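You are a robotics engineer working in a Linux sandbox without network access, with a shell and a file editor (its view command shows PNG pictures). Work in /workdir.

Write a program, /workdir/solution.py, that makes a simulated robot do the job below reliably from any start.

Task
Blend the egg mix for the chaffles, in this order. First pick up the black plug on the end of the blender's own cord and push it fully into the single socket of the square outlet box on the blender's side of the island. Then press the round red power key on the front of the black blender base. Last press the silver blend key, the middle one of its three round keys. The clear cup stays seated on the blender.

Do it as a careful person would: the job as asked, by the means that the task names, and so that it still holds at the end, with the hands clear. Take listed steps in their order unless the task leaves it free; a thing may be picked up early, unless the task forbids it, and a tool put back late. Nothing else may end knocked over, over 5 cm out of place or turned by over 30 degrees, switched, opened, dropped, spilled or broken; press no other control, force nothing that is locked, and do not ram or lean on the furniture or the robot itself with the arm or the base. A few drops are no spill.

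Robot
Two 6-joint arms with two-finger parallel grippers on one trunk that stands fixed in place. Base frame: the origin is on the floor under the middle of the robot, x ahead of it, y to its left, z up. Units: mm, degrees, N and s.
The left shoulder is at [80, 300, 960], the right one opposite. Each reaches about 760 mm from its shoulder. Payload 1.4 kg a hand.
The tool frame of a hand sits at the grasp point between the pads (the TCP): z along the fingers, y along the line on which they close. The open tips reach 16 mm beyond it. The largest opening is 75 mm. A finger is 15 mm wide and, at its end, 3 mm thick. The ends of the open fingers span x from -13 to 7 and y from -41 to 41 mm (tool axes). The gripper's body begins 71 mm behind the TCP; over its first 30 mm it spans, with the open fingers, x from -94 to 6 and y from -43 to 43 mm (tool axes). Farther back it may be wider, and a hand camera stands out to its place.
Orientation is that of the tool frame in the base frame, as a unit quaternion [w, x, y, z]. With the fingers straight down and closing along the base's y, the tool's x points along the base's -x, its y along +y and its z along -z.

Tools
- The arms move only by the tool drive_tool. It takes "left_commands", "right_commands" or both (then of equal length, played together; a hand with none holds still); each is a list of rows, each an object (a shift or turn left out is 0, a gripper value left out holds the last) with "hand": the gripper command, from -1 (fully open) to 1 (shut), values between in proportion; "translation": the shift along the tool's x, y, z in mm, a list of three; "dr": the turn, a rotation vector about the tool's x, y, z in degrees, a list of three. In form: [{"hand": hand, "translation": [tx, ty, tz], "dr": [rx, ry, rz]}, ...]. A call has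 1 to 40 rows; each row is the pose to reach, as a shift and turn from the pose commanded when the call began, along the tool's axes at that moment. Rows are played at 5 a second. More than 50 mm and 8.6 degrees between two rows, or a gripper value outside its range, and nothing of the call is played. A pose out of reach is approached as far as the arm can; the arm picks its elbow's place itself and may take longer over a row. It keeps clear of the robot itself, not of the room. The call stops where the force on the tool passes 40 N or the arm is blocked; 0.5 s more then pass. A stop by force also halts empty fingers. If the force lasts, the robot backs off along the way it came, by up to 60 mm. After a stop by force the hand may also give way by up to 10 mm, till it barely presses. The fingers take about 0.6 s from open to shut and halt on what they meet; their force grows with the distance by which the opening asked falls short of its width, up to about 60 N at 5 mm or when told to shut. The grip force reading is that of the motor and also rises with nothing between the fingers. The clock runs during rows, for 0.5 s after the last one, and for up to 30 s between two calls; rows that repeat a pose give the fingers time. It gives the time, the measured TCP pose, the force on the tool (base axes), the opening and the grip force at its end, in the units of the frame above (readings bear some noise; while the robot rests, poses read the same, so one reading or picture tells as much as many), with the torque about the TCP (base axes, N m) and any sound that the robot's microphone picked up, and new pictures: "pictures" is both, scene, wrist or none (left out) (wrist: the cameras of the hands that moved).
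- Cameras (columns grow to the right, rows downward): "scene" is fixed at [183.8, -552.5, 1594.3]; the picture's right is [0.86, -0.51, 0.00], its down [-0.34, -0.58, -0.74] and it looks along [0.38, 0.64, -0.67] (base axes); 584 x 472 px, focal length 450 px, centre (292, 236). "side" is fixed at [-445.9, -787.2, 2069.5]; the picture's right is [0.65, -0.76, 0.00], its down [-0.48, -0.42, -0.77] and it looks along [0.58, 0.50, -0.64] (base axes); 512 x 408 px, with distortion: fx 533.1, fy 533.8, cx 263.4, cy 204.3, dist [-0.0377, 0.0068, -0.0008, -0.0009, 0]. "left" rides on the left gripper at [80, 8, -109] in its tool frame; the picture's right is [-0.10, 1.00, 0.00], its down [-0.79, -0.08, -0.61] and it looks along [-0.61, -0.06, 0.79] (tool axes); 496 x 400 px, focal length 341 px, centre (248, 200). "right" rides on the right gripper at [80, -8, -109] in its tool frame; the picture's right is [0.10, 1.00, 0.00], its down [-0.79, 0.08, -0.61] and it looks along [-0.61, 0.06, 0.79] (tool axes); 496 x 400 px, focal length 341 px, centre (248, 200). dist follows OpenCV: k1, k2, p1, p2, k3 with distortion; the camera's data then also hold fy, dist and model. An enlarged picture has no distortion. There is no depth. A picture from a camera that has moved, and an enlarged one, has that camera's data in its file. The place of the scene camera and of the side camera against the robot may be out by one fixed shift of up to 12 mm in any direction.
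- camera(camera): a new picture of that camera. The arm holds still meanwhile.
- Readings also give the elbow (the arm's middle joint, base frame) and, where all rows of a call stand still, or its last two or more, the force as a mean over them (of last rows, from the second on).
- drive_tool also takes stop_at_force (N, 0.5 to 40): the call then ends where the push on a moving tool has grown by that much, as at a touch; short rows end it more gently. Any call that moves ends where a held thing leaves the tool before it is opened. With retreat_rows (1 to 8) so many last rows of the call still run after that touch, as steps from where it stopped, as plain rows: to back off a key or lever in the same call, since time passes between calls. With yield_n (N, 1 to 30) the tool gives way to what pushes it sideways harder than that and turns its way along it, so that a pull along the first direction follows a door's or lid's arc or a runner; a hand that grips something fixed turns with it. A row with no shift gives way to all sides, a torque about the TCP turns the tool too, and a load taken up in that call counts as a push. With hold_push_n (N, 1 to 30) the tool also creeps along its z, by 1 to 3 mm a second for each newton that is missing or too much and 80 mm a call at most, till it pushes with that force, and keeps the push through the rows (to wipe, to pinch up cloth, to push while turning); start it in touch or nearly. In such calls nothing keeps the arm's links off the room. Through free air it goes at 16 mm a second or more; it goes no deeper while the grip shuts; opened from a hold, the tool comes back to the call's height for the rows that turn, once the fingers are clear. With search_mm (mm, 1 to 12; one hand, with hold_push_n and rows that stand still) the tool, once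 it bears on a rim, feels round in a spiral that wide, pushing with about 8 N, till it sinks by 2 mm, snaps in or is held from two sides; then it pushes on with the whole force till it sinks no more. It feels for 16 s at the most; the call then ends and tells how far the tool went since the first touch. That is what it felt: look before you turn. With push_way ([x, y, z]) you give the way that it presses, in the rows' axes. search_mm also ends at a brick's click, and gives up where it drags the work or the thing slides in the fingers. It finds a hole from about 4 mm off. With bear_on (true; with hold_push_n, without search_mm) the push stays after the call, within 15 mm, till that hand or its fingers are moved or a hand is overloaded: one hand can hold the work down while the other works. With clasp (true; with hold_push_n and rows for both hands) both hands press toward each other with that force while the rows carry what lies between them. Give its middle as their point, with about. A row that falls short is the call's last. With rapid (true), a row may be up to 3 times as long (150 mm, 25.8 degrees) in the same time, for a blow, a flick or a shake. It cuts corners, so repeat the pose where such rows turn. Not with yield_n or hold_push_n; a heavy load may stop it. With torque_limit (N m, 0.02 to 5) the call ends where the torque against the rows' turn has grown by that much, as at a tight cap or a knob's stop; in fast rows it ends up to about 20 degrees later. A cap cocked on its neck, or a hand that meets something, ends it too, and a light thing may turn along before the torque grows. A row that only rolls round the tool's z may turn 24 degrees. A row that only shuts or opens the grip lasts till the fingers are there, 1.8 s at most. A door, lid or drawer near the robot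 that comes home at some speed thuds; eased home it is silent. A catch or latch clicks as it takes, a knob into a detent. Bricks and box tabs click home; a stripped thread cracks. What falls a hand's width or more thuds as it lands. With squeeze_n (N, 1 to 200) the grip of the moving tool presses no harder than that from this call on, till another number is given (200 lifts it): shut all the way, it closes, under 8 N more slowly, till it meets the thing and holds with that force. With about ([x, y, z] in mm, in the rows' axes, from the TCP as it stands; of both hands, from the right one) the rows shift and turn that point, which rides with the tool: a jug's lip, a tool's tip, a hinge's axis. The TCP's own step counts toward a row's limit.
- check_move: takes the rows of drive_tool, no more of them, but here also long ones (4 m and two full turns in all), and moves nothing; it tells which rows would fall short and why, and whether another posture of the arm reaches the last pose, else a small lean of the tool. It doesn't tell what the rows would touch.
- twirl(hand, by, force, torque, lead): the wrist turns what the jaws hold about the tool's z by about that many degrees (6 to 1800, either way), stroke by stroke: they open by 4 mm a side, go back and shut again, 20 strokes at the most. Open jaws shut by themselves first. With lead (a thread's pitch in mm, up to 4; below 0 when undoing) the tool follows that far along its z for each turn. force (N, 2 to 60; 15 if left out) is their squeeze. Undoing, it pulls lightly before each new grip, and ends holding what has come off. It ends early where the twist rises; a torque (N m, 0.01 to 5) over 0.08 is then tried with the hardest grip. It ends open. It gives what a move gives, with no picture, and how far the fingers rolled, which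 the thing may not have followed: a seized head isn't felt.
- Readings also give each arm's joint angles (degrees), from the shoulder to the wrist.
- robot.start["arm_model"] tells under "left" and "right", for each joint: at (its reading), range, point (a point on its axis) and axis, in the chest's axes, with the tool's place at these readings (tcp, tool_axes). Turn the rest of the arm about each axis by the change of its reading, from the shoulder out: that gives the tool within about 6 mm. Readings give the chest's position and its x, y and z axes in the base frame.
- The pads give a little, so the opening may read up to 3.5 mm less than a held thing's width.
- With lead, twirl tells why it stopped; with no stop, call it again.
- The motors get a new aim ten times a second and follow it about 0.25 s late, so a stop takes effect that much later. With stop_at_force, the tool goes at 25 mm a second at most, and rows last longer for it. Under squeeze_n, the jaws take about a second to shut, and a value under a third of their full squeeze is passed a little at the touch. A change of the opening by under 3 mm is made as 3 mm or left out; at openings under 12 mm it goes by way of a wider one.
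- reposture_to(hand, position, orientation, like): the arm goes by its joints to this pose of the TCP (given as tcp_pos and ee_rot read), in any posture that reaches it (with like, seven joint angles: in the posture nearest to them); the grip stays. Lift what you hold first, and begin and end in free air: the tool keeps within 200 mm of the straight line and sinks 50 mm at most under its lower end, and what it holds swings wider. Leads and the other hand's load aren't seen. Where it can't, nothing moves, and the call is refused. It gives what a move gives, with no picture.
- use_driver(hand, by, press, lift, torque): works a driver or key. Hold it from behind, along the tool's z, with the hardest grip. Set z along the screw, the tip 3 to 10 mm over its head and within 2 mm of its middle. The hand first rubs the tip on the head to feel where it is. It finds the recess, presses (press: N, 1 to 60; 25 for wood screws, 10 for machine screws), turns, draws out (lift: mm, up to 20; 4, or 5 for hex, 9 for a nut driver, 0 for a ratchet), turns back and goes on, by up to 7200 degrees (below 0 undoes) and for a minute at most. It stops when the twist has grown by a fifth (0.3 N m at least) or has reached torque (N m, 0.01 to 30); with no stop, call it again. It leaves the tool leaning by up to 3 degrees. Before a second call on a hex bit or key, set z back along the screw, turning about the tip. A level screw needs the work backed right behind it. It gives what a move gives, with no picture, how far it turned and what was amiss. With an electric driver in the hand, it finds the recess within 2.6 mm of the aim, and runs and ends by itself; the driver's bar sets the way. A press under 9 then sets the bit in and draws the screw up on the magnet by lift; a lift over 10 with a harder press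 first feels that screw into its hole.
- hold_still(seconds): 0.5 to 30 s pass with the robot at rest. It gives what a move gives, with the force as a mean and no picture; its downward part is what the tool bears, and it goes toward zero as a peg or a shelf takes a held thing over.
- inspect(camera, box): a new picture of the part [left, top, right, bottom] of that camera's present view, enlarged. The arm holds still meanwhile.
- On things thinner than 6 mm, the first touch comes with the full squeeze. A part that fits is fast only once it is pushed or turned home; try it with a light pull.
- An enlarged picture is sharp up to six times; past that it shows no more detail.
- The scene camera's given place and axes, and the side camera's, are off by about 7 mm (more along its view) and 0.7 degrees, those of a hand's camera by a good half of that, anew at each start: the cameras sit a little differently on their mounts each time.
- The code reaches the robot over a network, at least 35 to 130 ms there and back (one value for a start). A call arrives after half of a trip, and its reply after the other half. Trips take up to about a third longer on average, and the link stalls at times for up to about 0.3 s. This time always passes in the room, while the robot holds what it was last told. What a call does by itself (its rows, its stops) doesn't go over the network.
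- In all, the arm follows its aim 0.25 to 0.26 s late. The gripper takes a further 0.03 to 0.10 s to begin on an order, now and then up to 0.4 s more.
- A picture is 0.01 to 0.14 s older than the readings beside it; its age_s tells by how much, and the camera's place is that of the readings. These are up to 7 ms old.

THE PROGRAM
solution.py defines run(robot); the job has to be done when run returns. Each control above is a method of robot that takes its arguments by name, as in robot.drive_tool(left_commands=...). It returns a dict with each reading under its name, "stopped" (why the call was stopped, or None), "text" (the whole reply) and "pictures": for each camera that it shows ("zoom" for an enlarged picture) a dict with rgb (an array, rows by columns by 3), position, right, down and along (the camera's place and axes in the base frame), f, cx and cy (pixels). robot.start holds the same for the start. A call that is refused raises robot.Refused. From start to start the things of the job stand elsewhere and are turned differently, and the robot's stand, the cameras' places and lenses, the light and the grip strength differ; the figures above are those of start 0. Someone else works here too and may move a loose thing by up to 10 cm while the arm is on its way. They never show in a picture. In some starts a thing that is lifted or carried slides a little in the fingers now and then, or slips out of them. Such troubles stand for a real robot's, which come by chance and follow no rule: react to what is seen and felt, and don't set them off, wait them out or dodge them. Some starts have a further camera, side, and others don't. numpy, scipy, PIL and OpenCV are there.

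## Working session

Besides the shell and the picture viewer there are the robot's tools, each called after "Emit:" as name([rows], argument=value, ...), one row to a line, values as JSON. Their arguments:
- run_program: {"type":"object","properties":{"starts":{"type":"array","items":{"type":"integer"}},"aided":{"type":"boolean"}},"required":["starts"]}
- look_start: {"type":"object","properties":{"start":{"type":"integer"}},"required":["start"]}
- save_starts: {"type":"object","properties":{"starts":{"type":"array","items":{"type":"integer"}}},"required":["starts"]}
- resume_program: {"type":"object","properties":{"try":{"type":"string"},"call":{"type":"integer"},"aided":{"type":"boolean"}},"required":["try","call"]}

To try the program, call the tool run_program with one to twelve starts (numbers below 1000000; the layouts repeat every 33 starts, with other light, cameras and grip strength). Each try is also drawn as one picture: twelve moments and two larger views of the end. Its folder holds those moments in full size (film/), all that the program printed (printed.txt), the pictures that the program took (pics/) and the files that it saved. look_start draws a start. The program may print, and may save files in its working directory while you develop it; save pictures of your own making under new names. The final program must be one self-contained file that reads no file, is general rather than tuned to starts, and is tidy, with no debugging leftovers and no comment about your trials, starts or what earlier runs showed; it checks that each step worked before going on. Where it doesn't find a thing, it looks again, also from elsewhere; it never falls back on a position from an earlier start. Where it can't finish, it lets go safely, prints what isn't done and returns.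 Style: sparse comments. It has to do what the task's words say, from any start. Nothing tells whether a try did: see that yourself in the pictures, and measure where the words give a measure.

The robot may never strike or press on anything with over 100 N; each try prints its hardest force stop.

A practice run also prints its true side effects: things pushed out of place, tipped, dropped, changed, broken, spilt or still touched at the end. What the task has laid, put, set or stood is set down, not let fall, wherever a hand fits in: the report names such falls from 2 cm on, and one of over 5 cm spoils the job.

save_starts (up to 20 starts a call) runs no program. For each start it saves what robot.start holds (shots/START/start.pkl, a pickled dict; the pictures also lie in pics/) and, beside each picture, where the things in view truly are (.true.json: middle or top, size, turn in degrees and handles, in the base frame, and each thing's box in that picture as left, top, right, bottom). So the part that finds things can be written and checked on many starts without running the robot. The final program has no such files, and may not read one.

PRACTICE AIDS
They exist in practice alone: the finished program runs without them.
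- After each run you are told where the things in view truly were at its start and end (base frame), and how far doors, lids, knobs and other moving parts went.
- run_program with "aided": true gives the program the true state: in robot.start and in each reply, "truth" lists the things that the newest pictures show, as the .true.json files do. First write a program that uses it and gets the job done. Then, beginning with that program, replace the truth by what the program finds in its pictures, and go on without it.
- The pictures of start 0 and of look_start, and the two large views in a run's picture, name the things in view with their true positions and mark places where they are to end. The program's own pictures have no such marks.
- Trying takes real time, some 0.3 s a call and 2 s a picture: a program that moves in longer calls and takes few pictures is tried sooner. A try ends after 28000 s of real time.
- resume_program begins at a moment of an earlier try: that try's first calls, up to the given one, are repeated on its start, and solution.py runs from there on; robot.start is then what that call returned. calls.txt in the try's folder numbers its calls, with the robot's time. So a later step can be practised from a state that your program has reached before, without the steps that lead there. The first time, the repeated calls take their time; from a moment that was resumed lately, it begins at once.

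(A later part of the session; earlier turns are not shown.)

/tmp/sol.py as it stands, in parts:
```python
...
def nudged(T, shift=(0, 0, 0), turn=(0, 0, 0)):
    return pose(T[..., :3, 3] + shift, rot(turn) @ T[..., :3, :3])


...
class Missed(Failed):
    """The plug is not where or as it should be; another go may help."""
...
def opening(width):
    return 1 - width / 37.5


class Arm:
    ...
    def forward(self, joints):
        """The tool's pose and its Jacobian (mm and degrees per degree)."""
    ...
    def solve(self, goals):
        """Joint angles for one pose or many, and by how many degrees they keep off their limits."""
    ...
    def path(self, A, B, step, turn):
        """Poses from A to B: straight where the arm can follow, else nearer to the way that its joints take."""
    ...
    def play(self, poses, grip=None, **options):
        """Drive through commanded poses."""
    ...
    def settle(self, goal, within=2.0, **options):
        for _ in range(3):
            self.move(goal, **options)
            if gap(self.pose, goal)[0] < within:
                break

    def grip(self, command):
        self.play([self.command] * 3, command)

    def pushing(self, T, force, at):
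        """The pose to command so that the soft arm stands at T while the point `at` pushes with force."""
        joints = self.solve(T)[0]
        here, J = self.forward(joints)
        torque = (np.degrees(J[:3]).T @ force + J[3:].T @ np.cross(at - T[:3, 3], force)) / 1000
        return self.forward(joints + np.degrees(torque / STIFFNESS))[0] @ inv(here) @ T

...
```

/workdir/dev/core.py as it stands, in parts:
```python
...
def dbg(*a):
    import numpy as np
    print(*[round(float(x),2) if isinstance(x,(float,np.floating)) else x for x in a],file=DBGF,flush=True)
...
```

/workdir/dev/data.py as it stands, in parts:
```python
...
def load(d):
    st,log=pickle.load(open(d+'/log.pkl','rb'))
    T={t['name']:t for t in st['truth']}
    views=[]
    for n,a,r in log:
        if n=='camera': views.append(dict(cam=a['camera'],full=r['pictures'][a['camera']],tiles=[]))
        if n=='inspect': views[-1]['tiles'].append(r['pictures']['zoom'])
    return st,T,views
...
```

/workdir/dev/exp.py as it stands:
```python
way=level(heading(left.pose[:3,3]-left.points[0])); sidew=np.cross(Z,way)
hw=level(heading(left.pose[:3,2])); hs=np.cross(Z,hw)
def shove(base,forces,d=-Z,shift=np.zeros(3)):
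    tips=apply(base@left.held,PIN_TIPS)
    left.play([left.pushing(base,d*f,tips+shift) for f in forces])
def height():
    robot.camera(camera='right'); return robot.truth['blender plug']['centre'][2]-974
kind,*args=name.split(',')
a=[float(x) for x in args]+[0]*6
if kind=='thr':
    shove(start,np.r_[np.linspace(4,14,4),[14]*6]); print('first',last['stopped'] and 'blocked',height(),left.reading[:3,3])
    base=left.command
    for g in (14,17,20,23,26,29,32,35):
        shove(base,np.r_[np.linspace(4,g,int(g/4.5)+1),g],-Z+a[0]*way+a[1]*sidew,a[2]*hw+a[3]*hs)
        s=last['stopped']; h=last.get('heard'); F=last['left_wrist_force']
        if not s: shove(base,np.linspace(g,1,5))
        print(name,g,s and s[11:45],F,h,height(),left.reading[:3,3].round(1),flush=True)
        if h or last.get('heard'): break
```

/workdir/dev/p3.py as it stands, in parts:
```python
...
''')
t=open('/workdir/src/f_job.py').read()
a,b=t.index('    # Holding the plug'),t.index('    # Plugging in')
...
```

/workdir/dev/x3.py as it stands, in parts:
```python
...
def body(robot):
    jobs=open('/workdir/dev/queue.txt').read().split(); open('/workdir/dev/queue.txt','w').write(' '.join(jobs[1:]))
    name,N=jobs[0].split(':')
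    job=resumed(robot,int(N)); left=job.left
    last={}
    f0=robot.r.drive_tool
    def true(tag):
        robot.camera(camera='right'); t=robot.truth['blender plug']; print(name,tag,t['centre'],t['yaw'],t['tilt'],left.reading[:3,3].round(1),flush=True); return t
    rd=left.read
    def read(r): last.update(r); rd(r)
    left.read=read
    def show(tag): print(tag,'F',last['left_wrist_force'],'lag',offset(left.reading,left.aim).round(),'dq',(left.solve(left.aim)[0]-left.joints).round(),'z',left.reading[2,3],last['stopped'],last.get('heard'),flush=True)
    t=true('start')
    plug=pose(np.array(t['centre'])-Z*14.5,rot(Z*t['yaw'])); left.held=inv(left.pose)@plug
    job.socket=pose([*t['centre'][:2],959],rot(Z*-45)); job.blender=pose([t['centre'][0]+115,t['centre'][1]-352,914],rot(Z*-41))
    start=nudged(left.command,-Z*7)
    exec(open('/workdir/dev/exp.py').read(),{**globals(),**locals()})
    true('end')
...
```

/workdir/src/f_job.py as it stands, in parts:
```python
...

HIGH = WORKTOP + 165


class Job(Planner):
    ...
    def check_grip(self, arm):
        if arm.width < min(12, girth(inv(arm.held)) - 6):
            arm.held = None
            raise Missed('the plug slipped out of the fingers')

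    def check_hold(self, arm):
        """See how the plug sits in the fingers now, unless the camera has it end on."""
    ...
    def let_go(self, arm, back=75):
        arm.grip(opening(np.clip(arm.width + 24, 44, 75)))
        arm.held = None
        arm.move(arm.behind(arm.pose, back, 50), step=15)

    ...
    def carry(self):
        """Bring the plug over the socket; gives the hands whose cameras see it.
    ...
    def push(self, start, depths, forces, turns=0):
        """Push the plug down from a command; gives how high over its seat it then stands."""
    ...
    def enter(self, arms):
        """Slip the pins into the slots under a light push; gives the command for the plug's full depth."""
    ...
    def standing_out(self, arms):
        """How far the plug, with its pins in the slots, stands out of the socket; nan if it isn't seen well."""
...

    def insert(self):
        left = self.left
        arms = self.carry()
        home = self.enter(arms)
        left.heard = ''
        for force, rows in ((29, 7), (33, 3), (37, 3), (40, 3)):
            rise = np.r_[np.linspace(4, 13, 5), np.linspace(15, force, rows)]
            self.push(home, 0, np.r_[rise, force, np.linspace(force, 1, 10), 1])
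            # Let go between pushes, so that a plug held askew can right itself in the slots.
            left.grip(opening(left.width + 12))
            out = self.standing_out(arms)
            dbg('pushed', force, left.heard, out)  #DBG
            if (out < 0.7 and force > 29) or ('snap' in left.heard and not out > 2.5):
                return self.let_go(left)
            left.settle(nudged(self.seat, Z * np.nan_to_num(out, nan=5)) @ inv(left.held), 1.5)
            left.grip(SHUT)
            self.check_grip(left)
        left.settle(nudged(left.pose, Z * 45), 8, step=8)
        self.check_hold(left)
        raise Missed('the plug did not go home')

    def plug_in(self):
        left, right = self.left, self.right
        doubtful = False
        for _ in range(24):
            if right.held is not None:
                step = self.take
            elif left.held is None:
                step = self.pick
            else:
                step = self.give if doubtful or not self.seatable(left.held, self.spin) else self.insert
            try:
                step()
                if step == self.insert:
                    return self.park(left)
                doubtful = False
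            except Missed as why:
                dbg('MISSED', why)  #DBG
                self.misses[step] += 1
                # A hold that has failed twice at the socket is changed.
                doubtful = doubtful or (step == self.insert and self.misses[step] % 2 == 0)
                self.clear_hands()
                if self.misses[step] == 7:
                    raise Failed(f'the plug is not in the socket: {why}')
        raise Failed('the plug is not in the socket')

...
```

```bash
cd /workdir/dev; cat > t42.py <<'EOF'
from core import *
import pickle
class R: pass
r=R(); r.start=pickle.load(open('/workdir/shots/13/start.pkl','rb'))
a=Arm(r,'left')
q=np.array([-12,49.1,48,39.5,42.4,-38.1]); T,J=a.forward(q)
def wrench(q,tau,at):
    T,J=a.forward(q); Jm=np.vstack([np.degrees(J[:3])/1000,J[3:]]); w=np.linalg.solve(Jm.T,tau); F=w[:3]; M=w[3:]-np.cross((at-T[:3,3])/1000,F); return F,M
for lag in ([0]*6,[0.7,-8.5,30.3,-1.1,-3.4,-1.3],[1.6,-4.6,25.6,.1,-.1,.4],[0,0,-10,0,0,0]):
    C=nudged(T,lag[:3],lag[3:]); qc=a.solve(C)[0]
    P=a.pushing(C,-Z*29,C[:3,3]-Z*35); dq=a.solve(P)[0]-qc
    F,M=wrench(q,np.radians(dq)*STIFFNESS,T[:3,3]-Z*35); print('lagq',qc-q,'dq',dq,'F',F,'M',M*1000,'Nmm')
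    F,M=wrench(q,np.radians(qc-q)*STIFFNESS,T[:3,3]-Z*35); print('    lag wrench',F,M*1000)
EOF
python t42.py
```

```text
calib left 0.93 [-4.8 -0.2 -5.8 -0.   0.1  0. ]
lagq [ 0.  0. -0. -0.  0.  0.] dq [-0.  11.8  7.6 19.4 12.6  0. ] F [ -0.  -0. -29.] M [ 0.1 -0.1  0.2] Nmm
    lag wrench [0.2 0.  0.1] [  4.4  44.7 -28.1]
lagq [ 0.4 -2.1 -0.7 -0.9 -1.9  0.9] dq [ 0.  11.8  7.8 20.7 12.3  0.2] F [ -1.    0.1 -28.9] M [ 23.2  38.7 -50.8] Nmm
    lag wrench [-7.8 -3.3  2.5] [   85.9 -1627.4  1305.4]
lagq [ 0.6  1.4 -8.3  6.   0.8  1. ] dq [ 0.  11.8  7.6 19.8 12.3  0. ] F [  1.5   0.7 -28.2] M [  26.7  536.8 -403. ] Nmm
    lag wrench [151.   50.3  69. ] [  5149.  44110. -27830.]
lagq [ 0.  -0.3  2.9 -2.6  0.   0. ] dq [-0.  11.8  7.6 19.4 12.6  0. ] F [ -0.4  -0.1 -29.2] M [ -11.1 -101.6   64.5] Nmm
    lag wrench [-51.6 -18.2 -24.3] [ -1771.7 -15298.    9797.4]
```

```bash
cd /workdir; python - <<'EOF'
s=open('dev/exp.py').read()
s=s.replace("np.r_[np.linspace(4,14,4),[14]*6]","np.r_[np.linspace(4,17,4),[17]*12]")
open('dev/exp.py','w').write(s)
EOF
echo "thr:376 thr,0.2:376 thr,-0.2:376 thr,0,0.15:376 thr,0,-0.15:376" > dev/queue.txt
```

```text
(no output)
```

Emit:
resume_program(try="052_start376", call=122, aided=true)

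```text
start 376: the program ran to its end; ended at 212 s after 14 calls; force stops 0; side effects: blender plug is still touched; picture: runs/057_start376/film.png
truly, at the start (base frame, mm): blender plug middle [669.0, 80.0, 947.0], turned -31.0 degrees; socket middle [660.0, 313.0, 948.0], turned 135.0 degrees; power key middle [691.0, -86.0, 1016.0], slid to -0.0 (shut 0.0, open 2.0); blend key middle [718.0, -110.0, 1016.0], slid to -0.0 (shut 0.0, open 2.0); blender cord middle [685.0, 137.0, 936.0]; pulse key middle [745.0, -134.0, 1016.0], slid to -0.0 (shut 0.0, open 2.0); measuring jug middle [783.0, 387.0, 986.0], turned 135.0 degrees
truly, at the end (base frame, mm): blender plug middle [660.0, 314.0, 974.0], turned 135.0 degrees; socket middle [660.0, 313.0, 948.0], turned 135.0 degrees; power key middle [691.0, -86.0, 1016.0], slid to -0.0 (shut 0.0, open 2.0); blend key middle [718.0, -110.0, 1016.0], slid to -0.0 (shut 0.0, open 2.0); measuring jug middle [783.0, 387.0, 986.0], turned 135.0 degrees; blender cord middle [746.0, 189.0, 953.0]; blender lid middle [792.0, -25.0, 1107.0], turned 139.0 degrees; blender base middle [775.0, -38.0, 1020.0], turned 139.0 degrees; pulse key middle [745.0, -134.0, 1016.0], slid to -0.0 (shut 0.0, open 2.0); blender cup middle [792.0, -25.0, 1195.0], turned 139.0 degrees
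truly, parts that move: power key slides from 0 (shut) to 2 (open) mm: -0 at the start, -0 to -0 on the way, -0 at the end; blend key slides from 0 (shut) to 2 (open) mm: -0 at the start, -0 to -0 on the way, -0 at the end; pulse key slides from 0 (shut) to 2 (open) mm: -0 at the start, -0 to -0 on the way, -0 at the end
thr start [660.0, 314.0, 986.0] 134.0 2 [655.3 318.6 995.6]
first blocked 5.0 [655.2 320.2 989.2]
thr 14 row 5 (left hand): the arm was blo [0.7, -0.5, 1.0] None 5.0 [655.1 320.5 989.5]
thr 17 row 5 (left hand): the arm was blo [-0.6, -0.5, 2.0] None 4.0 [655.2 320.2 989.1]
thr 20 row 6 (left hand): the arm was blo [-3.5, -0.9, 0.4] None 4.0 [655.4 318.9 988.9]
thr 23 row 7 (left hand): the arm was blo [-8.7, -2.8, -1.3] None 4.0 [655.2 320.1 987.7]
thr 26 row 7 (left hand): the arm was blo [-8.3, -2.8, 0.6] snap 0.0 [655.2 320.4 983.8]
thr end [660.0, 314.0, 974.0] 135.0 2 [655.2 320.4 983.8]
```

```bash
cd /workdir; python - <<'EOF'
import sys; sys.path.insert(0,'dev')
s=open('src/f_job.py').read()
a=s.index("    def insert(self):"); b=s.index("    def plug_in(self):")
new='''    def shove(self, start, forces):
        """Push ever harder till the plug snaps home."""
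        for force in forces:
            rows = 12 if force == forces[0] else 7
            self.push(start, 0, np.r_[np.linspace(4, force, rows), force, np.linspace(force, 1, 10)])
            dbg('shoved', force, self.left.heard)  #DBG
            if 'snap' in self.left.heard:
                return
            # Starting again from where the joints stand takes out the sideways strain that jams the pins.
            start = self.left.pose

    def insert(self):
        left = self.left
        arms = self.carry()
        rest = self.enter(arms)
        for forces in ((FIRST, 28, 31), (31, 33, 36)):
            left.heard = ''
            self.shove(rest, forces)
            left.play([rest] * 2)
            left.grip(opening(left.width + 12))
            out = self.standing_out(arms)
            dbg('pushed', forces[0], left.heard, out)  #DBG
            if out < 0.7 or ('snap' in left.heard and not out > 2.5):
                return self.let_go(left)
            left.settle(nudged(self.seat, Z * np.nan_to_num(out, nan=5)) @ inv(left.held), 1.5)
            left.grip(SHUT)
            self.check_grip(left)
            rest = left.command
        left.settle(nudged(left.pose, Z * 45), 8, step=8)
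        self.check_hold(left)
        raise Missed('the plug did not go home')

'''
s=s[:a]+new+s[b:]
s=s.replace("HIGH = WORKTOP + 165\n","HIGH = WORKTOP + 165\nFIRST = 15\n")
open('src/f_job.py','w').write(s)
EOF
cp dev/devsol.py solution.py
```

```text
(no output)
```

Emit:
run_program(starts=[376,195,310,330,391,380,381,345,343,353], aided=true)

```text
start 376: the program ran to its end; ended at 216 s after 113 calls; force stops 0; side effects: none; picture: runs/058_start376/film.png
truly, at the start (base frame, mm): blender plug middle [669.0, 80.0, 947.0], turned -31.0 degrees; socket middle [660.0, 313.0, 948.0], turned 135.0 degrees; power key middle [691.0, -86.0, 1016.0], slid to -0.0 (shut 0.0, open 2.0); blend key middle [718.0, -110.0, 1016.0], slid to -0.0 (shut 0.0, open 2.0); blender cord middle [685.0, 137.0, 936.0]; pulse key middle [745.0, -134.0, 1016.0], slid to -0.0 (shut 0.0, open 2.0); measuring jug middle [783.0, 387.0, 986.0], turned 135.0 degrees
truly, at the end (base frame, mm): blender plug middle [664.0, 71.0, 931.0], turned -65.0 degrees; socket middle [660.0, 313.0, 948.0], turned 135.0 degrees; power key middle [691.0, -86.0, 1016.0], slid to -0.0 (shut 0.0, open 2.0); blend key middle [718.0, -110.0, 1016.0], slid to -0.0 (shut 0.0, open 2.0); blender cord middle [668.0, 129.0, 915.0]; measuring jug middle [783.0, 387.0, 986.0], turned 135.0 degrees; pulse key middle [745.0, -134.0, 1016.0], slid to -0.0 (shut 0.0, open 2.0); blender lid middle [792.0, -25.0, 1107.0], turned 139.0 degrees; blender base middle [775.0, -38.0, 1020.0], turned 139.0 degrees; blender cup middle [792.0, -25.0, 1195.0], turned 139.0 degrees
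truly, parts that move: power key slides from 0 (shut) to 2 (open) mm: -0 at the start, -0 to -0 on the way, -0 at the end; blend key slides from 0 (shut) to 2 (open) mm: -0 at the start, -0 to -0 on the way, -0 at the end; pulse key slides from 0 (shut) to 2 (open) mm: -0 at the start, -0 to -0 on the way, -0 at the end
Not done: the plug is not in the socket: the plug cannot be gripped where it lies

start 195: the program ran to its end; ended at 144 s after 85 calls; force stops 0; side effects: none; picture: runs/058_start195/film.png
truly, at the start (base frame, mm): blender plug middle [640.0, 146.0, 947.0], turned 62.0 degrees; socket middle [589.0, 313.0, 948.0], turned 135.0 degrees; power key middle [620.0, -86.0, 1016.0], slid to -0.0 (shut 0.0, open 2.0); blend key middle [647.0, -110.0, 1016.0], slid to -0.0 (shut 0.0, open 2.0); blender cord middle [684.0, 120.0, 936.0]; measuring jug middle [712.0, 387.0, 986.0], turned 135.0 degrees; pulse key middle [674.0, -134.0, 1016.0], slid to -0.0 (shut 0.0, open 2.0); blender base middle [704.0, -38.0, 1020.0], turned 139.0 degrees
truly, at the end (base frame, mm): blender plug middle [589.0, 313.0, 974.0], turned 135.0 degrees; socket middle [589.0, 313.0, 948.0], turned 135.0 degrees; power key middle [620.0, -86.0, 1016.0], slid to -0.0 (shut 0.0, open 2.0); blend key middle [647.0, -110.0, 1016.0], slid to -0.0 (shut 0.0, open 2.0); blender cord middle [636.0, 198.0, 949.0]; pulse key middle [674.0, -134.0, 1016.0], slid to -0.0 (shut 0.0, open 2.0); measuring jug middle [712.0, 387.0, 986.0], turned 135.0 degrees; blender base middle [704.0, -38.0, 1020.0], turned 139.0 degrees; blender lid middle [721.0, -25.0, 1107.0], turned 139.0 degrees; blender cup middle [721.0, -25.0, 1195.0], turned 139.0 degrees
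truly, parts that move: power key slides from 0 (shut) to 2 (open) mm: -0 at the start, -0 to -0 on the way, -0 at the end; blend key slides from 0 (shut) to 2 (open) mm: -0 at the start, -0 to -0 on the way, -0 at the end; pulse key slides from 0 (shut) to 2 (open) mm: -0 at the start, -0 to -0 on the way, -0 at the end

start 310: the program ran to its end; ended at 275 s after 167 calls; force stops 0; side effects: none; picture: runs/058_start310/film.png
truly, at the start (base frame, mm): blender plug middle [669.0, 80.0, 947.0], turned -31.0 degrees; socket middle [660.0, 313.0, 948.0], turned 135.0 degrees; power key middle [691.0, -86.0, 1016.0], slid to -0.0 (shut 0.0, open 2.0); blend key middle [718.0, -110.0, 1016.0], slid to -0.0 (shut 0.0, open 2.0); blender cord middle [685.0, 137.0, 936.0]; pulse key middle [745.0, -134.0, 1016.0], slid to -0.0 (shut 0.0, open 2.0); measuring jug middle [783.0, 387.0, 986.0], turned 135.0 degrees
truly, at the end (base frame, mm): blender plug middle [660.0, 313.0, 974.0], turned 135.0 degrees; socket middle [660.0, 313.0, 948.0], turned 135.0 degrees; power key middle [691.0, -86.0, 1016.0], slid to -0.0 (shut 0.0, open 2.0); blend key middle [718.0, -110.0, 1016.0], slid to -0.0 (shut 0.0, open 2.0); pulse key middle [745.0, -134.0, 1016.0], slid to -0.0 (shut 0.0, open 2.0); blender cord middle [746.0, 186.0, 948.0]; measuring jug middle [783.0, 387.0, 986.0], turned 135.0 degrees
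truly, parts that move: power key slides from 0 (shut) to 2 (open) mm: -0 at the start, -0 to -0 on the way, -0 at the end; blend key slides from 0 (shut) to 2 (open) mm: -0 at the start, -0 to -0 on the way, -0 at the end; pulse key slides from 0 (shut) to 2 (open) mm: -0 at the start, -0 to -0 on the way, -0 at the end

start 330: the program ran to its end; ended at 260 s after 169 calls; force stops 0; side effects: none; picture: runs/058_start330/film.png
truly, at the start (base frame, mm): blender plug middle [582.0, 13.0, 947.0], turned -12.0 degrees; socket middle [589.0, 243.0, 948.0], turned 135.0 degrees; power key middle [620.0, -157.0, 1016.0], slid to -0.0 (shut 0.0, open 2.0); blend key middle [647.0, -181.0, 1016.0], slid to -0.0 (shut 0.0, open 2.0); blender cord middle [589.0, 67.0, 933.0]; pulse key middle [674.0, -204.0, 1016.0], slid to -0.0 (shut 0.0, open 2.0); measuring jug middle [712.0, 316.0, 986.0], turned 135.0 degrees; blender base middle [704.0, -109.0, 1020.0], turned 139.0 degrees; blender lid middle [721.0, -96.0, 1107.0], turned 139.0 degrees
truly, at the end (base frame, mm): blender plug middle [589.0, 243.0, 974.0], turned 135.0 degrees; socket middle [589.0, 243.0, 948.0], turned 135.0 degrees; power key middle [620.0, -157.0, 1016.0], slid to -0.0 (shut 0.0, open 2.0); blend key middle [647.0, -181.0, 1016.0], slid to -0.0 (shut 0.0, open 2.0); pulse key middle [674.0, -204.0, 1016.0], slid to -0.0 (shut 0.0, open 2.0); measuring jug middle [712.0, 316.0, 986.0], turned 135.0 degrees; blender cord middle [675.0, 115.0, 949.0]; blender lid middle [721.0, -96.0, 1107.0], turned 139.0 degrees; blender base middle [704.0, -109.0, 1020.0], turned 139.0 degrees; blender cup middle [721.0, -96.0, 1195.0], turned 139.0 degrees
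truly, parts that move: power key slides from 0 (shut) to 2 (open) mm: -0 at the start, -0 to -0 on the way, -0 at the end; blend key slides from 0 (shut) to 2 (open) mm: -0 at the start, -0 to -0 on the way, -0 at the end; pulse key slides from 0 (shut) to 2 (open) mm: -0 at the start, -0 to -0 on the way, -0 at the end

start 391: the program ran to its end; ended at 257 s after 153 calls; force stops 0; side effects: none; picture: runs/058_start391/film.png
truly, at the start (base frame, mm): blender plug middle [569.0, 7.0, 930.0], turned -109.0 degrees; socket middle [660.0, 313.0, 948.0], turned 135.0 degrees; power key middle [691.0, -86.0, 1016.0], slid to -0.0 (shut 0.0, open 2.0); blend key middle [718.0, -110.0, 1016.0], slid to -0.0 (shut 0.0, open 2.0); blender cord middle [631.0, 98.0, 890.0]; pulse key middle [745.0, -134.0, 1016.0], slid to -0.0 (shut 0.0, open 2.0); measuring jug middle [783.0, 387.0, 986.0], turned 135.0 degrees
truly, at the end (base frame, mm): blender plug middle [660.0, 313.0, 974.0], turned 135.0 degrees; socket middle [660.0, 313.0, 948.0], turned 135.0 degrees; power key middle [691.0, -86.0, 1016.0], slid to -0.0 (shut 0.0, open 2.0); blend key middle [718.0, -110.0, 1016.0], slid to -0.0 (shut 0.0, open 2.0); pulse key middle [745.0, -134.0, 1016.0], slid to -0.0 (shut 0.0, open 2.0); blender cord middle [741.0, 189.0, 946.0]; measuring jug middle [783.0, 387.0, 986.0], turned 135.0 degrees
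truly, parts that move: power key slides from 0 (shut) to 2 (open) mm: -0 at the start, -0 to -0 on the way, -0 at the end; blend key slides from 0 (shut) to 2 (open) mm: -0 at the start, -0 to -0 on the way, -0 at the end; pulse key slides from 0 (shut) to 2 (open) mm: -0 at the start, -0 to -0 on the way, -0 at the end

start 380: the program ran to its end; ended at 370 s after 240 calls; force stops 0; side effects: none; picture: runs/058_start380/film.png
truly, at the start (base frame, mm): blender plug middle [640.0, 163.0, 928.0], turned 53.0 degrees; socket middle [624.0, 349.0, 948.0], turned 135.0 degrees; power key middle [655.0, -51.0, 1016.0], slid to -0.0 (shut 0.0, open 2.0); blend key middle [682.0, -75.0, 1016.0], slid to -0.0 (shut 0.0, open 2.0); blender cord middle [688.0, 162.0, 931.0]; measuring jug middle [747.0, 422.0, 986.0], turned 135.0 degrees; pulse key middle [710.0, -98.0, 1016.0], slid to -0.0 (shut 0.0, open 2.0)
truly, at the end (base frame, mm): blender plug middle [624.0, 349.0, 974.0], turned 135.0 degrees; socket middle [624.0, 349.0, 948.0], turned 135.0 degrees; power key middle [655.0, -51.0, 1016.0], slid to -0.0 (shut 0.0, open 2.0); blend key middle [682.0, -75.0, 1016.0], slid to -0.0 (shut 0.0, open 2.0); blender cord middle [608.0, 245.0, 937.0]; pulse key middle [710.0, -98.0, 1016.0], slid to -0.0 (shut 0.0, open 2.0); measuring jug middle [747.0, 422.0, 986.0], turned 135.0 degrees
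truly, parts that move: power key slides from 0 (shut) to 2 (open) mm: -0 at the start, -0 to -0 on the way, -0 at the end; blend key slides from 0 (shut) to 2 (open) mm: -0 at the start, -0 to -0 on the way, -0 at the end; pulse key slides from 0 (shut) to 2 (open) mm: -0 at the start, -0 to -0 on the way, -0 at the end

start 381: the program ran to its end; ended at 205 s after 125 calls; force stops 0; side effects: none; picture: runs/058_start381/film.png
truly, at the start (base frame, mm): blender plug middle [540.0, -25.0, 929.0], turned 129.0 degrees; socket middle [624.0, 278.0, 948.0], turned 135.0 degrees; power key middle [655.0, -122.0, 1016.0], slid to -0.0 (shut 0.0, open 2.0); blend key middle [682.0, -145.0, 1016.0], slid to -0.0 (shut 0.0, open 2.0); blender cord middle [583.0, 52.0, 879.0]; pulse key middle [710.0, -169.0, 1016.0], slid to -0.0 (shut 0.0, open 2.0); measuring jug middle [747.0, 351.0, 986.0], turned 135.0 degrees; blender base middle [740.0, -74.0, 1020.0], turned 139.0 degrees
truly, at the end (base frame, mm): blender plug middle [624.0, 278.0, 974.0], turned -45.0 degrees; socket middle [624.0, 278.0, 948.0], turned 135.0 degrees; power key middle [655.0, -122.0, 1016.0], slid to -0.0 (shut 0.0, open 2.0); blend key middle [682.0, -145.0, 1016.0], slid to -0.0 (shut 0.0, open 2.0); blender cord middle [618.0, 179.0, 951.0]; pulse key middle [710.0, -169.0, 1016.0], slid to -0.0 (shut 0.0, open 2.0); measuring jug middle [747.0, 351.0, 986.0], turned 135.0 degrees; blender lid middle [756.0, -60.0, 1107.0], turned 139.0 degrees; blender base middle [740.0, -74.0, 1020.0], turned 139.0 degrees
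truly, parts that move: power key slides from 0 (shut) to 2 (open) mm: -0 at the start, -0 to -0 on the way, -0 at the end; blend key slides from 0 (shut) to 2 (open) mm: -0 at the start, -0 to -0 on the way, -0 at the end; pulse key slides from 0 (shut) to 2 (open) mm: -0 at the start, -0 to -0 on the way, -0 at the end

start 345: the program ran to its end; ended at 212 s after 127 calls; force stops 0; side effects: none; picture: runs/058_start345/film.png
truly, at the start (base frame, mm): blender plug middle [600.0, 139.0, 929.0], turned 33.0 degrees; socket middle [624.0, 349.0, 948.0], turned 135.0 degrees; power key middle [655.0, -51.0, 1016.0], slid to -0.0 (shut 0.0, open 2.0); blend key middle [682.0, -75.0, 1016.0], slid to -0.0 (shut 0.0, open 2.0); blender cord middle [669.0, 151.0, 928.0]; measuring jug middle [747.0, 422.0, 986.0], turned 135.0 degrees; pulse key middle [710.0, -98.0, 1016.0], slid to -0.0 (shut 0.0, open 2.0)
truly, at the end (base frame, mm): blender plug middle [624.0, 349.0, 974.0], turned 135.0 degrees; socket middle [624.0, 349.0, 948.0], turned 135.0 degrees; power key middle [655.0, -51.0, 1016.0], slid to -0.0 (shut 0.0, open 2.0); blend key middle [682.0, -75.0, 1016.0], slid to -0.0 (shut 0.0, open 2.0); blender cord middle [601.0, 238.0, 946.0]; pulse key middle [710.0, -98.0, 1016.0], slid to -0.0 (shut 0.0, open 2.0); measuring jug middle [747.0, 422.0, 986.0], turned 135.0 degrees
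truly, parts that move: power key slides from 0 (shut) to 2 (open) mm: -0 at the start, -0 to -0 on the way, -0 at the end; blend key slides from 0 (shut) to 2 (open) mm: -0 at the start, -0 to -0 on the way, -0 at the end; pulse key slides from 0 (shut) to 2 (open) mm: -0 at the start, -0 to -0 on the way, -0 at the end

start 343: the program ran to its end; ended at 413 s after 237 calls; force stops 1, the hardest at 40 N; side effects: blender plug was dropped, not set down; picture: runs/058_start343/film.png
truly, at the start (base frame, mm): blender plug middle [669.0, 80.0, 947.0], turned -31.0 degrees; socket middle [660.0, 313.0, 948.0], turned 135.0 degrees; power key middle [691.0, -86.0, 1016.0], slid to -0.0 (shut 0.0, open 2.0); blend key middle [718.0, -110.0, 1016.0], slid to -0.0 (shut 0.0, open 2.0); blender cord middle [685.0, 137.0, 936.0]; pulse key middle [745.0, -134.0, 1016.0], slid to -0.0 (shut 0.0, open 2.0); measuring jug middle [783.0, 387.0, 986.0], turned 135.0 degrees
truly, at the end (base frame, mm): blender plug middle [599.0, 142.0, 695.0], turned -73.0 degrees; socket middle [660.0, 313.0, 948.0], turned 135.0 degrees; power key middle [691.0, -86.0, 1016.0], slid to -0.0 (shut 0.0, open 2.0); blend key middle [718.0, -110.0, 1016.0], slid to -0.0 (shut 0.0, open 2.0); blender lid middle [792.0, -25.0, 1107.0], turned 139.0 degrees; blender base middle [775.0, -38.0, 1020.0], turned 139.0 degrees; pulse key middle [745.0, -134.0, 1016.0], slid to -0.0 (shut 0.0, open 2.0); blender cord middle [622.0, 117.0, 794.0]; blender cup middle [792.0, -25.0, 1195.0], turned 139.0 degrees
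truly, parts that move: power key slides from 0 (shut) to 2 (open) mm: -0 at the start, -0 to -0 on the way, -0 at the end; blend key slides from 0 (shut) to 2 (open) mm: -0 at the start, -0 to -0 on the way, -0 at the end; pulse key slides from 0 (shut) to 2 (open) mm: -0 at the start, -0 to -0 on the way, -0 at the end
Not done: the plug was not found

start 353: the program ran to its end; ended at 199 s after 120 calls; force stops 0; side effects: none; picture: runs/058_start353/film.png
truly, at the start (base frame, mm): blender plug middle [550.0, 10.0, 947.0], turned -120.0 degrees; socket middle [589.0, 313.0, 948.0], turned 135.0 degrees; power key middle [620.0, -86.0, 1016.0], slid to -0.0 (shut 0.0, open 2.0); blend key middle [647.0, -110.0, 1016.0], slid to -0.0 (shut 0.0, open 2.0); blender cord middle [609.0, 104.0, 935.0]; measuring jug middle [712.0, 387.0, 986.0], turned 135.0 degrees; pulse key middle [674.0, -134.0, 1016.0], slid to -0.0 (shut 0.0, open 2.0); blender base middle [704.0, -38.0, 1020.0], turned 139.0 degrees
truly, at the end (base frame, mm): blender plug middle [589.0, 313.0, 974.0], turned 135.0 degrees; socket middle [589.0, 313.0, 948.0], turned 135.0 degrees; power key middle [620.0, -86.0, 1016.0], slid to -0.0 (shut 0.0, open 2.0); blend key middle [647.0, -110.0, 1016.0], slid to -0.0 (shut 0.0, open 2.0); blender cord middle [667.0, 179.0, 943.0]; pulse key middle [674.0, -134.0, 1016.0], slid to -0.0 (shut 0.0, open 2.0); measuring jug middle [712.0, 387.0, 986.0], turned 135.0 degrees; blender base middle [704.0, -38.0, 1020.0], turned 139.0 degrees; blender lid middle [721.0, -25.0, 1107.0], turned 139.0 degrees; blender cup middle [721.0, -25.0, 1195.0], turned 139.0 degrees
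truly, parts that move: power key slides from 0 (shut) to 2 (open) mm: -0 at the start, -0 to -0 on the way, -0 at the end; blend key slides from 0 (shut) to 2 (open) mm: -0 at the start, -0 to -0 on the way, -0 at the end; pulse key slides from 0 (shut) to 2 (open) mm: -0 at the start, -0 to -0 on the way, -0 at the end
```

```bash
cd /workdir; for d in runs/058_start*; do echo "${d##*start} $(grep "^pushed\|^shoved" $d/dbg.txt | awk '{printf "%s/%s/%s/%s ", $1,$2,$3,$4}')"; done; echo; grep -v "^LAG\|sock \|guess" runs/058_start376/dbg.txt | cut -c1-190 | head -60
```

```text
195 shoved/15// shoved/28/snap/ pushed/15/snap/-0.57 
310 shoved/15// shoved/28/snap/ pushed/15/snap/0.02 
330 shoved/15// shoved/28/snap/ pushed/15/snap/0.02 
343 shoved/15// shoved/28// shoved/31// pushed/15/5.42/ shoved/31// shoved/33// shoved/36// pushed/31/5.98/ 
345 shoved/15// shoved/28/snap/ pushed/15/snap/-0.24 
353 shoved/15// shoved/28/snap/ pushed/15/snap/0.05 
376 
380 shoved/15// shoved/28/snap/ pushed/15/snap/-0.47 
381 shoved/15// shoved/28/snap/ pushed/15/snap/nan 
391 shoved/15// shoved/28/snap/ pushed/15/snap/-0.0 

calib left 0.9 [-5.1  3.6  6.3 -0.   0.1  0. ]
calib right 0.96 [-2.7  0.3 -0.7 -0.   0.1 -0. ]
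socket 0.97 [664.2 316.4 963.6] [  0.4  -1.  -44. ]
panel 0.94 [ 715.4 -109.  1002. ] [  0.9  -0.6 -42. ]
12s  survey S [1.4 3.6] -44.0 K [1.2 3.3] -42.0
  grasp az 26 tilt 70 roll 0 at 43 skew 0 slant 69 girth 9 spare 24 room 11 free 7 sight 1.0 worth -17 twist 103
32s #2 see left 0.90 0.78 off [-1.1 -0.5  0.2 -1.6 -1.2 -2.8] at [668.1  76.7 950.5] yaw 149 tilt 1 | true [669.  80. 947.] -31.0 1 ERR [-0.9 -3.3  3.5] RAW [-0.2 -3.4  5.3] [26. 70.  1.]
  grasp az 26 tilt 70 roll 0 at 44 skew 1 slant 69 girth 9 spare 25 room 8 free 7 sight 1.0 worth -19 twist 100
   miss [-19.1   4.4  75.7] 0.0
36s #3 see left 0.91 0.87 off [ 1.   2.9  0.1  0.5 -0.5  0.1] at [668.9  79.5 947.8] yaw 149 tilt 2 | true [669.  80. 947.] -31.0 1 ERR [-0.1 -0.5  0.8] RAW [ 0.7 -0.6  4.8] [26. 71. -0.]
  grasp az 26 tilt 70 roll 0 at 43 skew 1 slant 68 girth 9 spare 25 room 8 free 7 sight 1.0 worth -18 twist 100
   miss [-0.9  2.7 40.1] 0.0
38s #4 see left 0.93 0.92 off [ 0.9  0.4  1.   0.2 -0.3 -0.5] at [669.7  79.8 948.7] yaw 148 tilt 2 | true [669.  80. 947.] -31.0 1 ERR [ 0.7 -0.2  1.7] RAW [ 1.4 -0.2  5.4] [26. 71. -1.]
   miss [-0.2 -0.1 13.2] 0.6
40s #5 see left 0.94 0.94 off [ 0.9  0.5  0.5 -3.2  4.7  0.2] at [671.5  81.  949.1] yaw 149 tilt 5 | true [672.  81. 948.] -31.0 4 ERR [-0.5 -0.   1.1] RAW [ 0.1 -0.   4.6] [26. 71. -0.]
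   miss [-0.3  0.9  2. ] 5.36
42s  shut 9.9  | true [672.  80. 948.] -30.0 4
STOP left stopped in row 7 (left hand): the held thing left the tool; the commanded pose is now the measured one
MISSED the plug slipped out of the fingers
  grasp az -62 tilt 62 roll -75 at 59 skew 2 slant -84 girth 9 spare 28 room 2 free 11 sight 0.6 worth -29 twist 119
72s #8 see left 0.84 0.84 off [-3.  -2.  -0.5  0.1 -0.8 -0.5] at [660.5  69.1 934.7] yaw 115 tilt 88 | true [664.  71. 931.] -65.0 89 ERR [-3.5 -1.9  3.7] RAW [-2.3 -1.9  4.9] [-62.  63. -74
MISSED the plug cannot be gripped where it lies
  grasp az -58 tilt 58 roll -75 at 59 skew 0 slant -81 girth 9 spare 30 room 4 free 11 sight 0.6 worth -29 twist 119
97s #11 see left 0.86 0.86 off [-2.4 -0.4 -1.1 -1.1 -1.6  0.2] at [660.7  68.7 934.8] yaw 115 tilt 89 | true [664.  71. 931.] -65.0 89 ERR [-3.3 -2.3  3.8] RAW [-1.8 -2.4  5.2] [-57.  60. -7
MISSED the plug cannot be gripped where it lies
  grasp az -62 tilt 66 roll -75 at 59 skew 3 slant -84 girth 9 spare 31 room 2 free 10 sight 0.6 worth -31 twist 119
125s #14 see left 0.85 0.85 off [-1.4  3.6  0.1 -0.3 -1.3 -0. ] at [661.9  72.6 935.5] yaw 115 tilt 89 | true [664.  71. 931.] -65.0 89 ERR [-2.1  1.6  4.5] RAW [-1.1  1.6  5.8] [-62.  66. -
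MISSED the plug cannot be gripped where it lies
  grasp az -62 tilt 62 roll -75 at 59 skew 3 slant -84 girth 9 spare 28 room 3 free 11 sight 0.6 worth -29 twist 119
152s #17 see left 0.88 0.88 off [-3.  -0.1 -1.  -0.6 -1.2 -0.3] at [660.3  69.  934.7] yaw 115 tilt 88 | true [664.  71. 931.] -65.0 89 ERR [-3.7 -2.   3.7] RAW [-2.3 -2.   5. ] [-61.  63. -
MISSED the plug cannot be gripped where it lies
  grasp az -62 tilt 62 roll -75 at 59 skew 2 slant -84 girth 9 spare 28 room 3 free 11 sight 0.6 worth -28 twist 119
180s #20 see left 0.86 0.86 off [-2.5  0.3 -1.3 -0.8 -1.3 -0.2] at [660.6  69.8 934.5] yaw 115 tilt 89 | true [664.  71. 931.] -65.0 89 ERR [-3.4 -1.2  3.5] RAW [-2.  -1.3  4.8] [-61.  63. -
MISSED the plug cannot be gripped where it lies
  grasp az -62 tilt 66 roll -75 at 59 skew 3 slant -84 girth 9 spare 31 room 3 free 10 sight 0.6 worth -30 twist 119
205s #23 see left 0.83 0.83 off [-0.8  3.5 -0.3 -0.5 -1.3  0.1] at [662.3  72.8 935.5] yaw 115 tilt 89 | true [664.  71. 931.] -65.0 89 ERR [-1.7  1.8  4.5] RAW [-0.8  1.7  5.8] [-62.  66. -
MISSED the plug cannot be gripped where it lies
FAILED the plug is not in the socket: the plug cannot be gripped where it lies
cpu 46.32 real 312.53 heard []
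```

```bash
cd /workdir; grep -v "guess" runs/058_start343/dbg.txt | cut -c1-175 | awk '/take L/{p=1} p' | sed -n 8,52p; cat runs/058_start343/calls.txt | awk '$2>170 && $2<235' | tr '\n' ';'
```

```text
99s #18 see left 0.93 0.87 off [ 6.  -1.8 -0.8 -0.3 -0.6 11.1] at [ 562.5   42.6 1066.9] yaw 13 tilt 90 | true [ 565.   43. 1064.] -87.0 89 ERR [-2.5 -0.4  2.9] RAW [-2.4 -0.4
   miss [-3.2  3.2 13.2] 11.1
102s #19 see left 0.91 0.86 off [ 1.1 -2.5  0.6 -0.2 -0.1 -0.2] at [ 562.8   40.6 1067.5] yaw -2 tilt 90 | true [ 566.   42. 1064.] -89.0 89 ERR [-3.2 -1.4  3.5] RAW [-3.2 -1.
   miss [ 0.2 -1.5 -0.5] 10.88
103s  shut 29.4  | true [ 566.   42. 1063.] -58.0 90
114s #20 see left 0.91 0.83 off [-0.6 -1.5 -0.7 -0.4  0.2 -0.9] at [ 562.    40.4 1065.5] yaw 21 tilt 90 | true [ 566.   41. 1062.] -58.0 90 ERR [-4.  -0.6  3.5] RAW [-4.  -0.
   held [-0.1 -0.3 18.8] 47.93 [ 1. -0.  0.] twist 20.79
  give L [-57.  90. -90.] R [50. 90. 90.] cord [ 0.3  1.  -0. ] hook [-0. -0. -1.] pad -14.01 6
118s #21 see left 0.87 0.78 off [ 0.6 -1.2 -0.2 -0.   0.7  1.1] at [ 570.2   46.6 1075.4] yaw -168 tilt 90 | true [ 574.   48. 1071.] -40.0 90 ERR [-3.8 -1.4  4.4] RAW [-3.8 -
   held [-0.  -0.1 18.7] 46.74 [ 1. -0.  0.] twist 29.71
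126s #22 see right 0.87 0.59 off [ 5.6  5.6  1.6 -0.6  2.7 -1.1] at [ 576.1   52.2 1076.8] yaw -169 tilt 91 | true [ 573.   47. 1070.] -34.0 90 ERR [3.1 5.2 6.8] RAW [13.4  0.
   miss [-36.3  -6.4  69.6] 0.0
129s #23 see right 0.90 0.62 off [-0.8 -2.6  1.1 -0.5 -1.8 -0.9] at [ 575.5   49.5 1077.9] yaw -141 tilt 91 | true [ 573.   47. 1070.] -34.0 90 ERR [2.5 2.5 7.9] RAW [13.  -2.
   miss [-2.6  1.4 33.6] 0.0
131s #24 see right 0.91 0.62 off [-1.2  2.4  0.7  0.3  1.   0.5] at [ 574.2   51.9 1078.6] yaw -162 tilt 91 | true [ 573.   47. 1070.] -34.0 90 ERR [1.2 4.9 8.6] RAW [11.6  0.
   miss [ 4.   0.7 16.3] 1.21
133s #25 see right 0.90 0.63 off [-0.1 -0.3  0.6 -0.2 -0.4  0.3] at [ 574.1   51.7 1079.2] yaw -154 tilt 91 | true [ 573.   47. 1070.] -34.0 90 ERR [1.1 4.7 9.2] RAW [11.5  0.
   miss [-0.2 -2.2 -0.1] 1.08
134s  shut 22.4  | true [ 573.   47. 1071.] -33.0 90
140s #26 see right 0.90 0.67 off [-12.   10.    0.8  -0.2   1.4   3.2] at [ 561.7   59.2 1075.8] yaw -150 tilt 92 | true [ 557.   61. 1069.] 11.0 90 ERR [ 4.7 -1.8  6.8] RAW [
   held [  0.8  -0.5 -13.7] -153.88 [-1.  0. -0.] twist 33.76
  take L [ -73.   64. -136.] R [50. 90. 45.] cord [ 0.3  0.9 -0.3] hook [ 0.5 -0.5 -0.7] [-211.  -93.  156.] 20
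LAG right [ 17.  -17.7  -4.1  -1.4  -0.6  -5.7] [ 22.   29.6  97.5 -38.1  59.4  47.3]
LAG right [ 21.2 -24.   -4.3  -1.6  -0.5  -6.8] [ 21.9  28.9  98.1 -37.1  60.8  46. ]
LAG right [ 16.5 -19.5  -3.8  -1.7  -0.5  -5.6] [ 21.   28.8  98.1 -37.   62.2  45.9]
146s #27 see right 0.89 0.72 off [ 0.8  0.3  2.1 -0.2 -0.5  0.5] at [ 575.7   40.8 1067.1] yaw -41 tilt 108 | true [ 572.   43. 1060.] 141.0 107 ERR [ 3.7 -2.2  7.1] RAW [13.4
   held [  0.6  -0.  -13.9] -153.41 [-1.  0.  0.] twist -20.18
150s #28 see left 0.90 0.90 off [  3.2 -12.5   1.   -0.7  -0.9  -3.6] at [ 579.8   27.9 1068.1] yaw -45 tilt 108 | true [ 585.   30. 1063.] 138.0 107 ERR [-5.2 -2.1  5.1] RAW 
   miss [-26.6  -4.3  81.5] 0.0
155s #29 see left 0.89 0.89 off [15.  -8.5 -6.1 -0.7 -0.  -2.6] at [ 595.4   19.1 1061.9] yaw -48 tilt 109 | true [ 598.   18. 1058.] 134.0 108 ERR [-2.6  1.1  3.9] RAW [-2.1 
   miss [-18.1  -9.1  50.7] 4.0
158s #30 see left 0.88 0.88 off [ 1.6 -1.2 -0.9  0.1 -1.1  1.2] at [ 596.8   18.  1061.1] yaw -46 tilt 108 | true [ 598.   17. 1057.] 133.0 108 ERR [-1.2  1.   4.1] RAW [-1.  
   miss [-1.4 -0.6 16.8] 3.73
162s #31 see left 0.84 0.84 off [-2.6 -1.4  1.6 -3.4  2.  -5.1] at [ 594.7   16.  1062.2] yaw -54 tilt 112 | true [ 598.   17. 1057.] 133.0 108 ERR [-3.3 -1.   5.2] RAW [-3.3 
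   miss [ 5.1  0.  -0.7] 7.89
166s #32 see left 0.85 0.84 off [ 0.8 -1.8  1.   1.3 -0.5  1.3] at [ 595.2   14.6 1063.7] yaw -52 tilt 111 | true [ 599.   16. 1057.] 133.0 108 ERR [-3.8 -1.4  6.7] RAW [-3.8 
   miss [ 4.7 -3.7 -1.9] 6.37
170s #33 see left 0.89 0.88 off [ 0.4 -0.4 -0.6  0.2 -2.5  3. ] at [ 595.3   14.5 1063.4] yaw -47 tilt 110 | true [ 599.   15. 1057.] 133.0 108 ERR [-3.7 -0.5  6.4] RAW [-3.6 
   miss [-1.9  2.1  0.6] 5.05
176s  shut 20.5  | true [ 600.   12. 1059.] 133.0 110
184s #34 see left 0.76 0.68 off [ 3.8 -5.6  0.  -0.7 -0.9  4.3] at [ 598.1    9.3 1065.3] yaw -43 tilt 111 | true [ 600.   11. 1060.] 133.0 111 ERR [-1.9 -1.7  5.3] RAW [-1.9 
   held [-4.2  1.1 20.4] 58.04 [-0.1  1.   0. ] twist -25.14
203s #35 sock right 0.53 [ 0.6 -2.2  4.  -0.3  0.5 -0.5] 
203s #36 sock right 0.68 [-0.2 -0.6  0.1  0.1 -0.  -0.2] 
203s #37 both 0.74 rel [-0.6  4.3 31.7] yaw 2.9 lean [ 2.2 -0.1] | true [-0.   4.2 31.5] 140.0 3
108 176.1 s drive_tool;109 177.5 s drive_tool;110 180.7 s drive_tool;111 184.5 s drive_tool;112 184.6 s inspect;113 193.5 s drive_tool;114 194.3 s drive_tool;115 196.7 s drive_tool;116 197.9 s drive_tool;117 199.1 s drive_tool;118 202.9 s drive_tool;119 203.0 s inspect;120 203.5 s inspect;121 203.7 s inspect;122 206.4 s drive_tool;123 208.6 s drive_tool;124 208.7 s inspect;125 208.8 s inspect;126 211.5 s drive_tool;127 211.6 s inspect;128 211.8 s inspect;129 214.9 s drive_tool;130 215.0 s inspect;131 215.2 s inspect;132 218.9 s drive_tool;133 224.2 s drive_tool;134 228.4 s drive_tool;135 230.7 s drive_tool;136 231.7 s drive_tool;137 233.1 s drive_tool;138 233.2 s inspect;139 233.4 s inspect;140 234.9 s drive_tool;
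```

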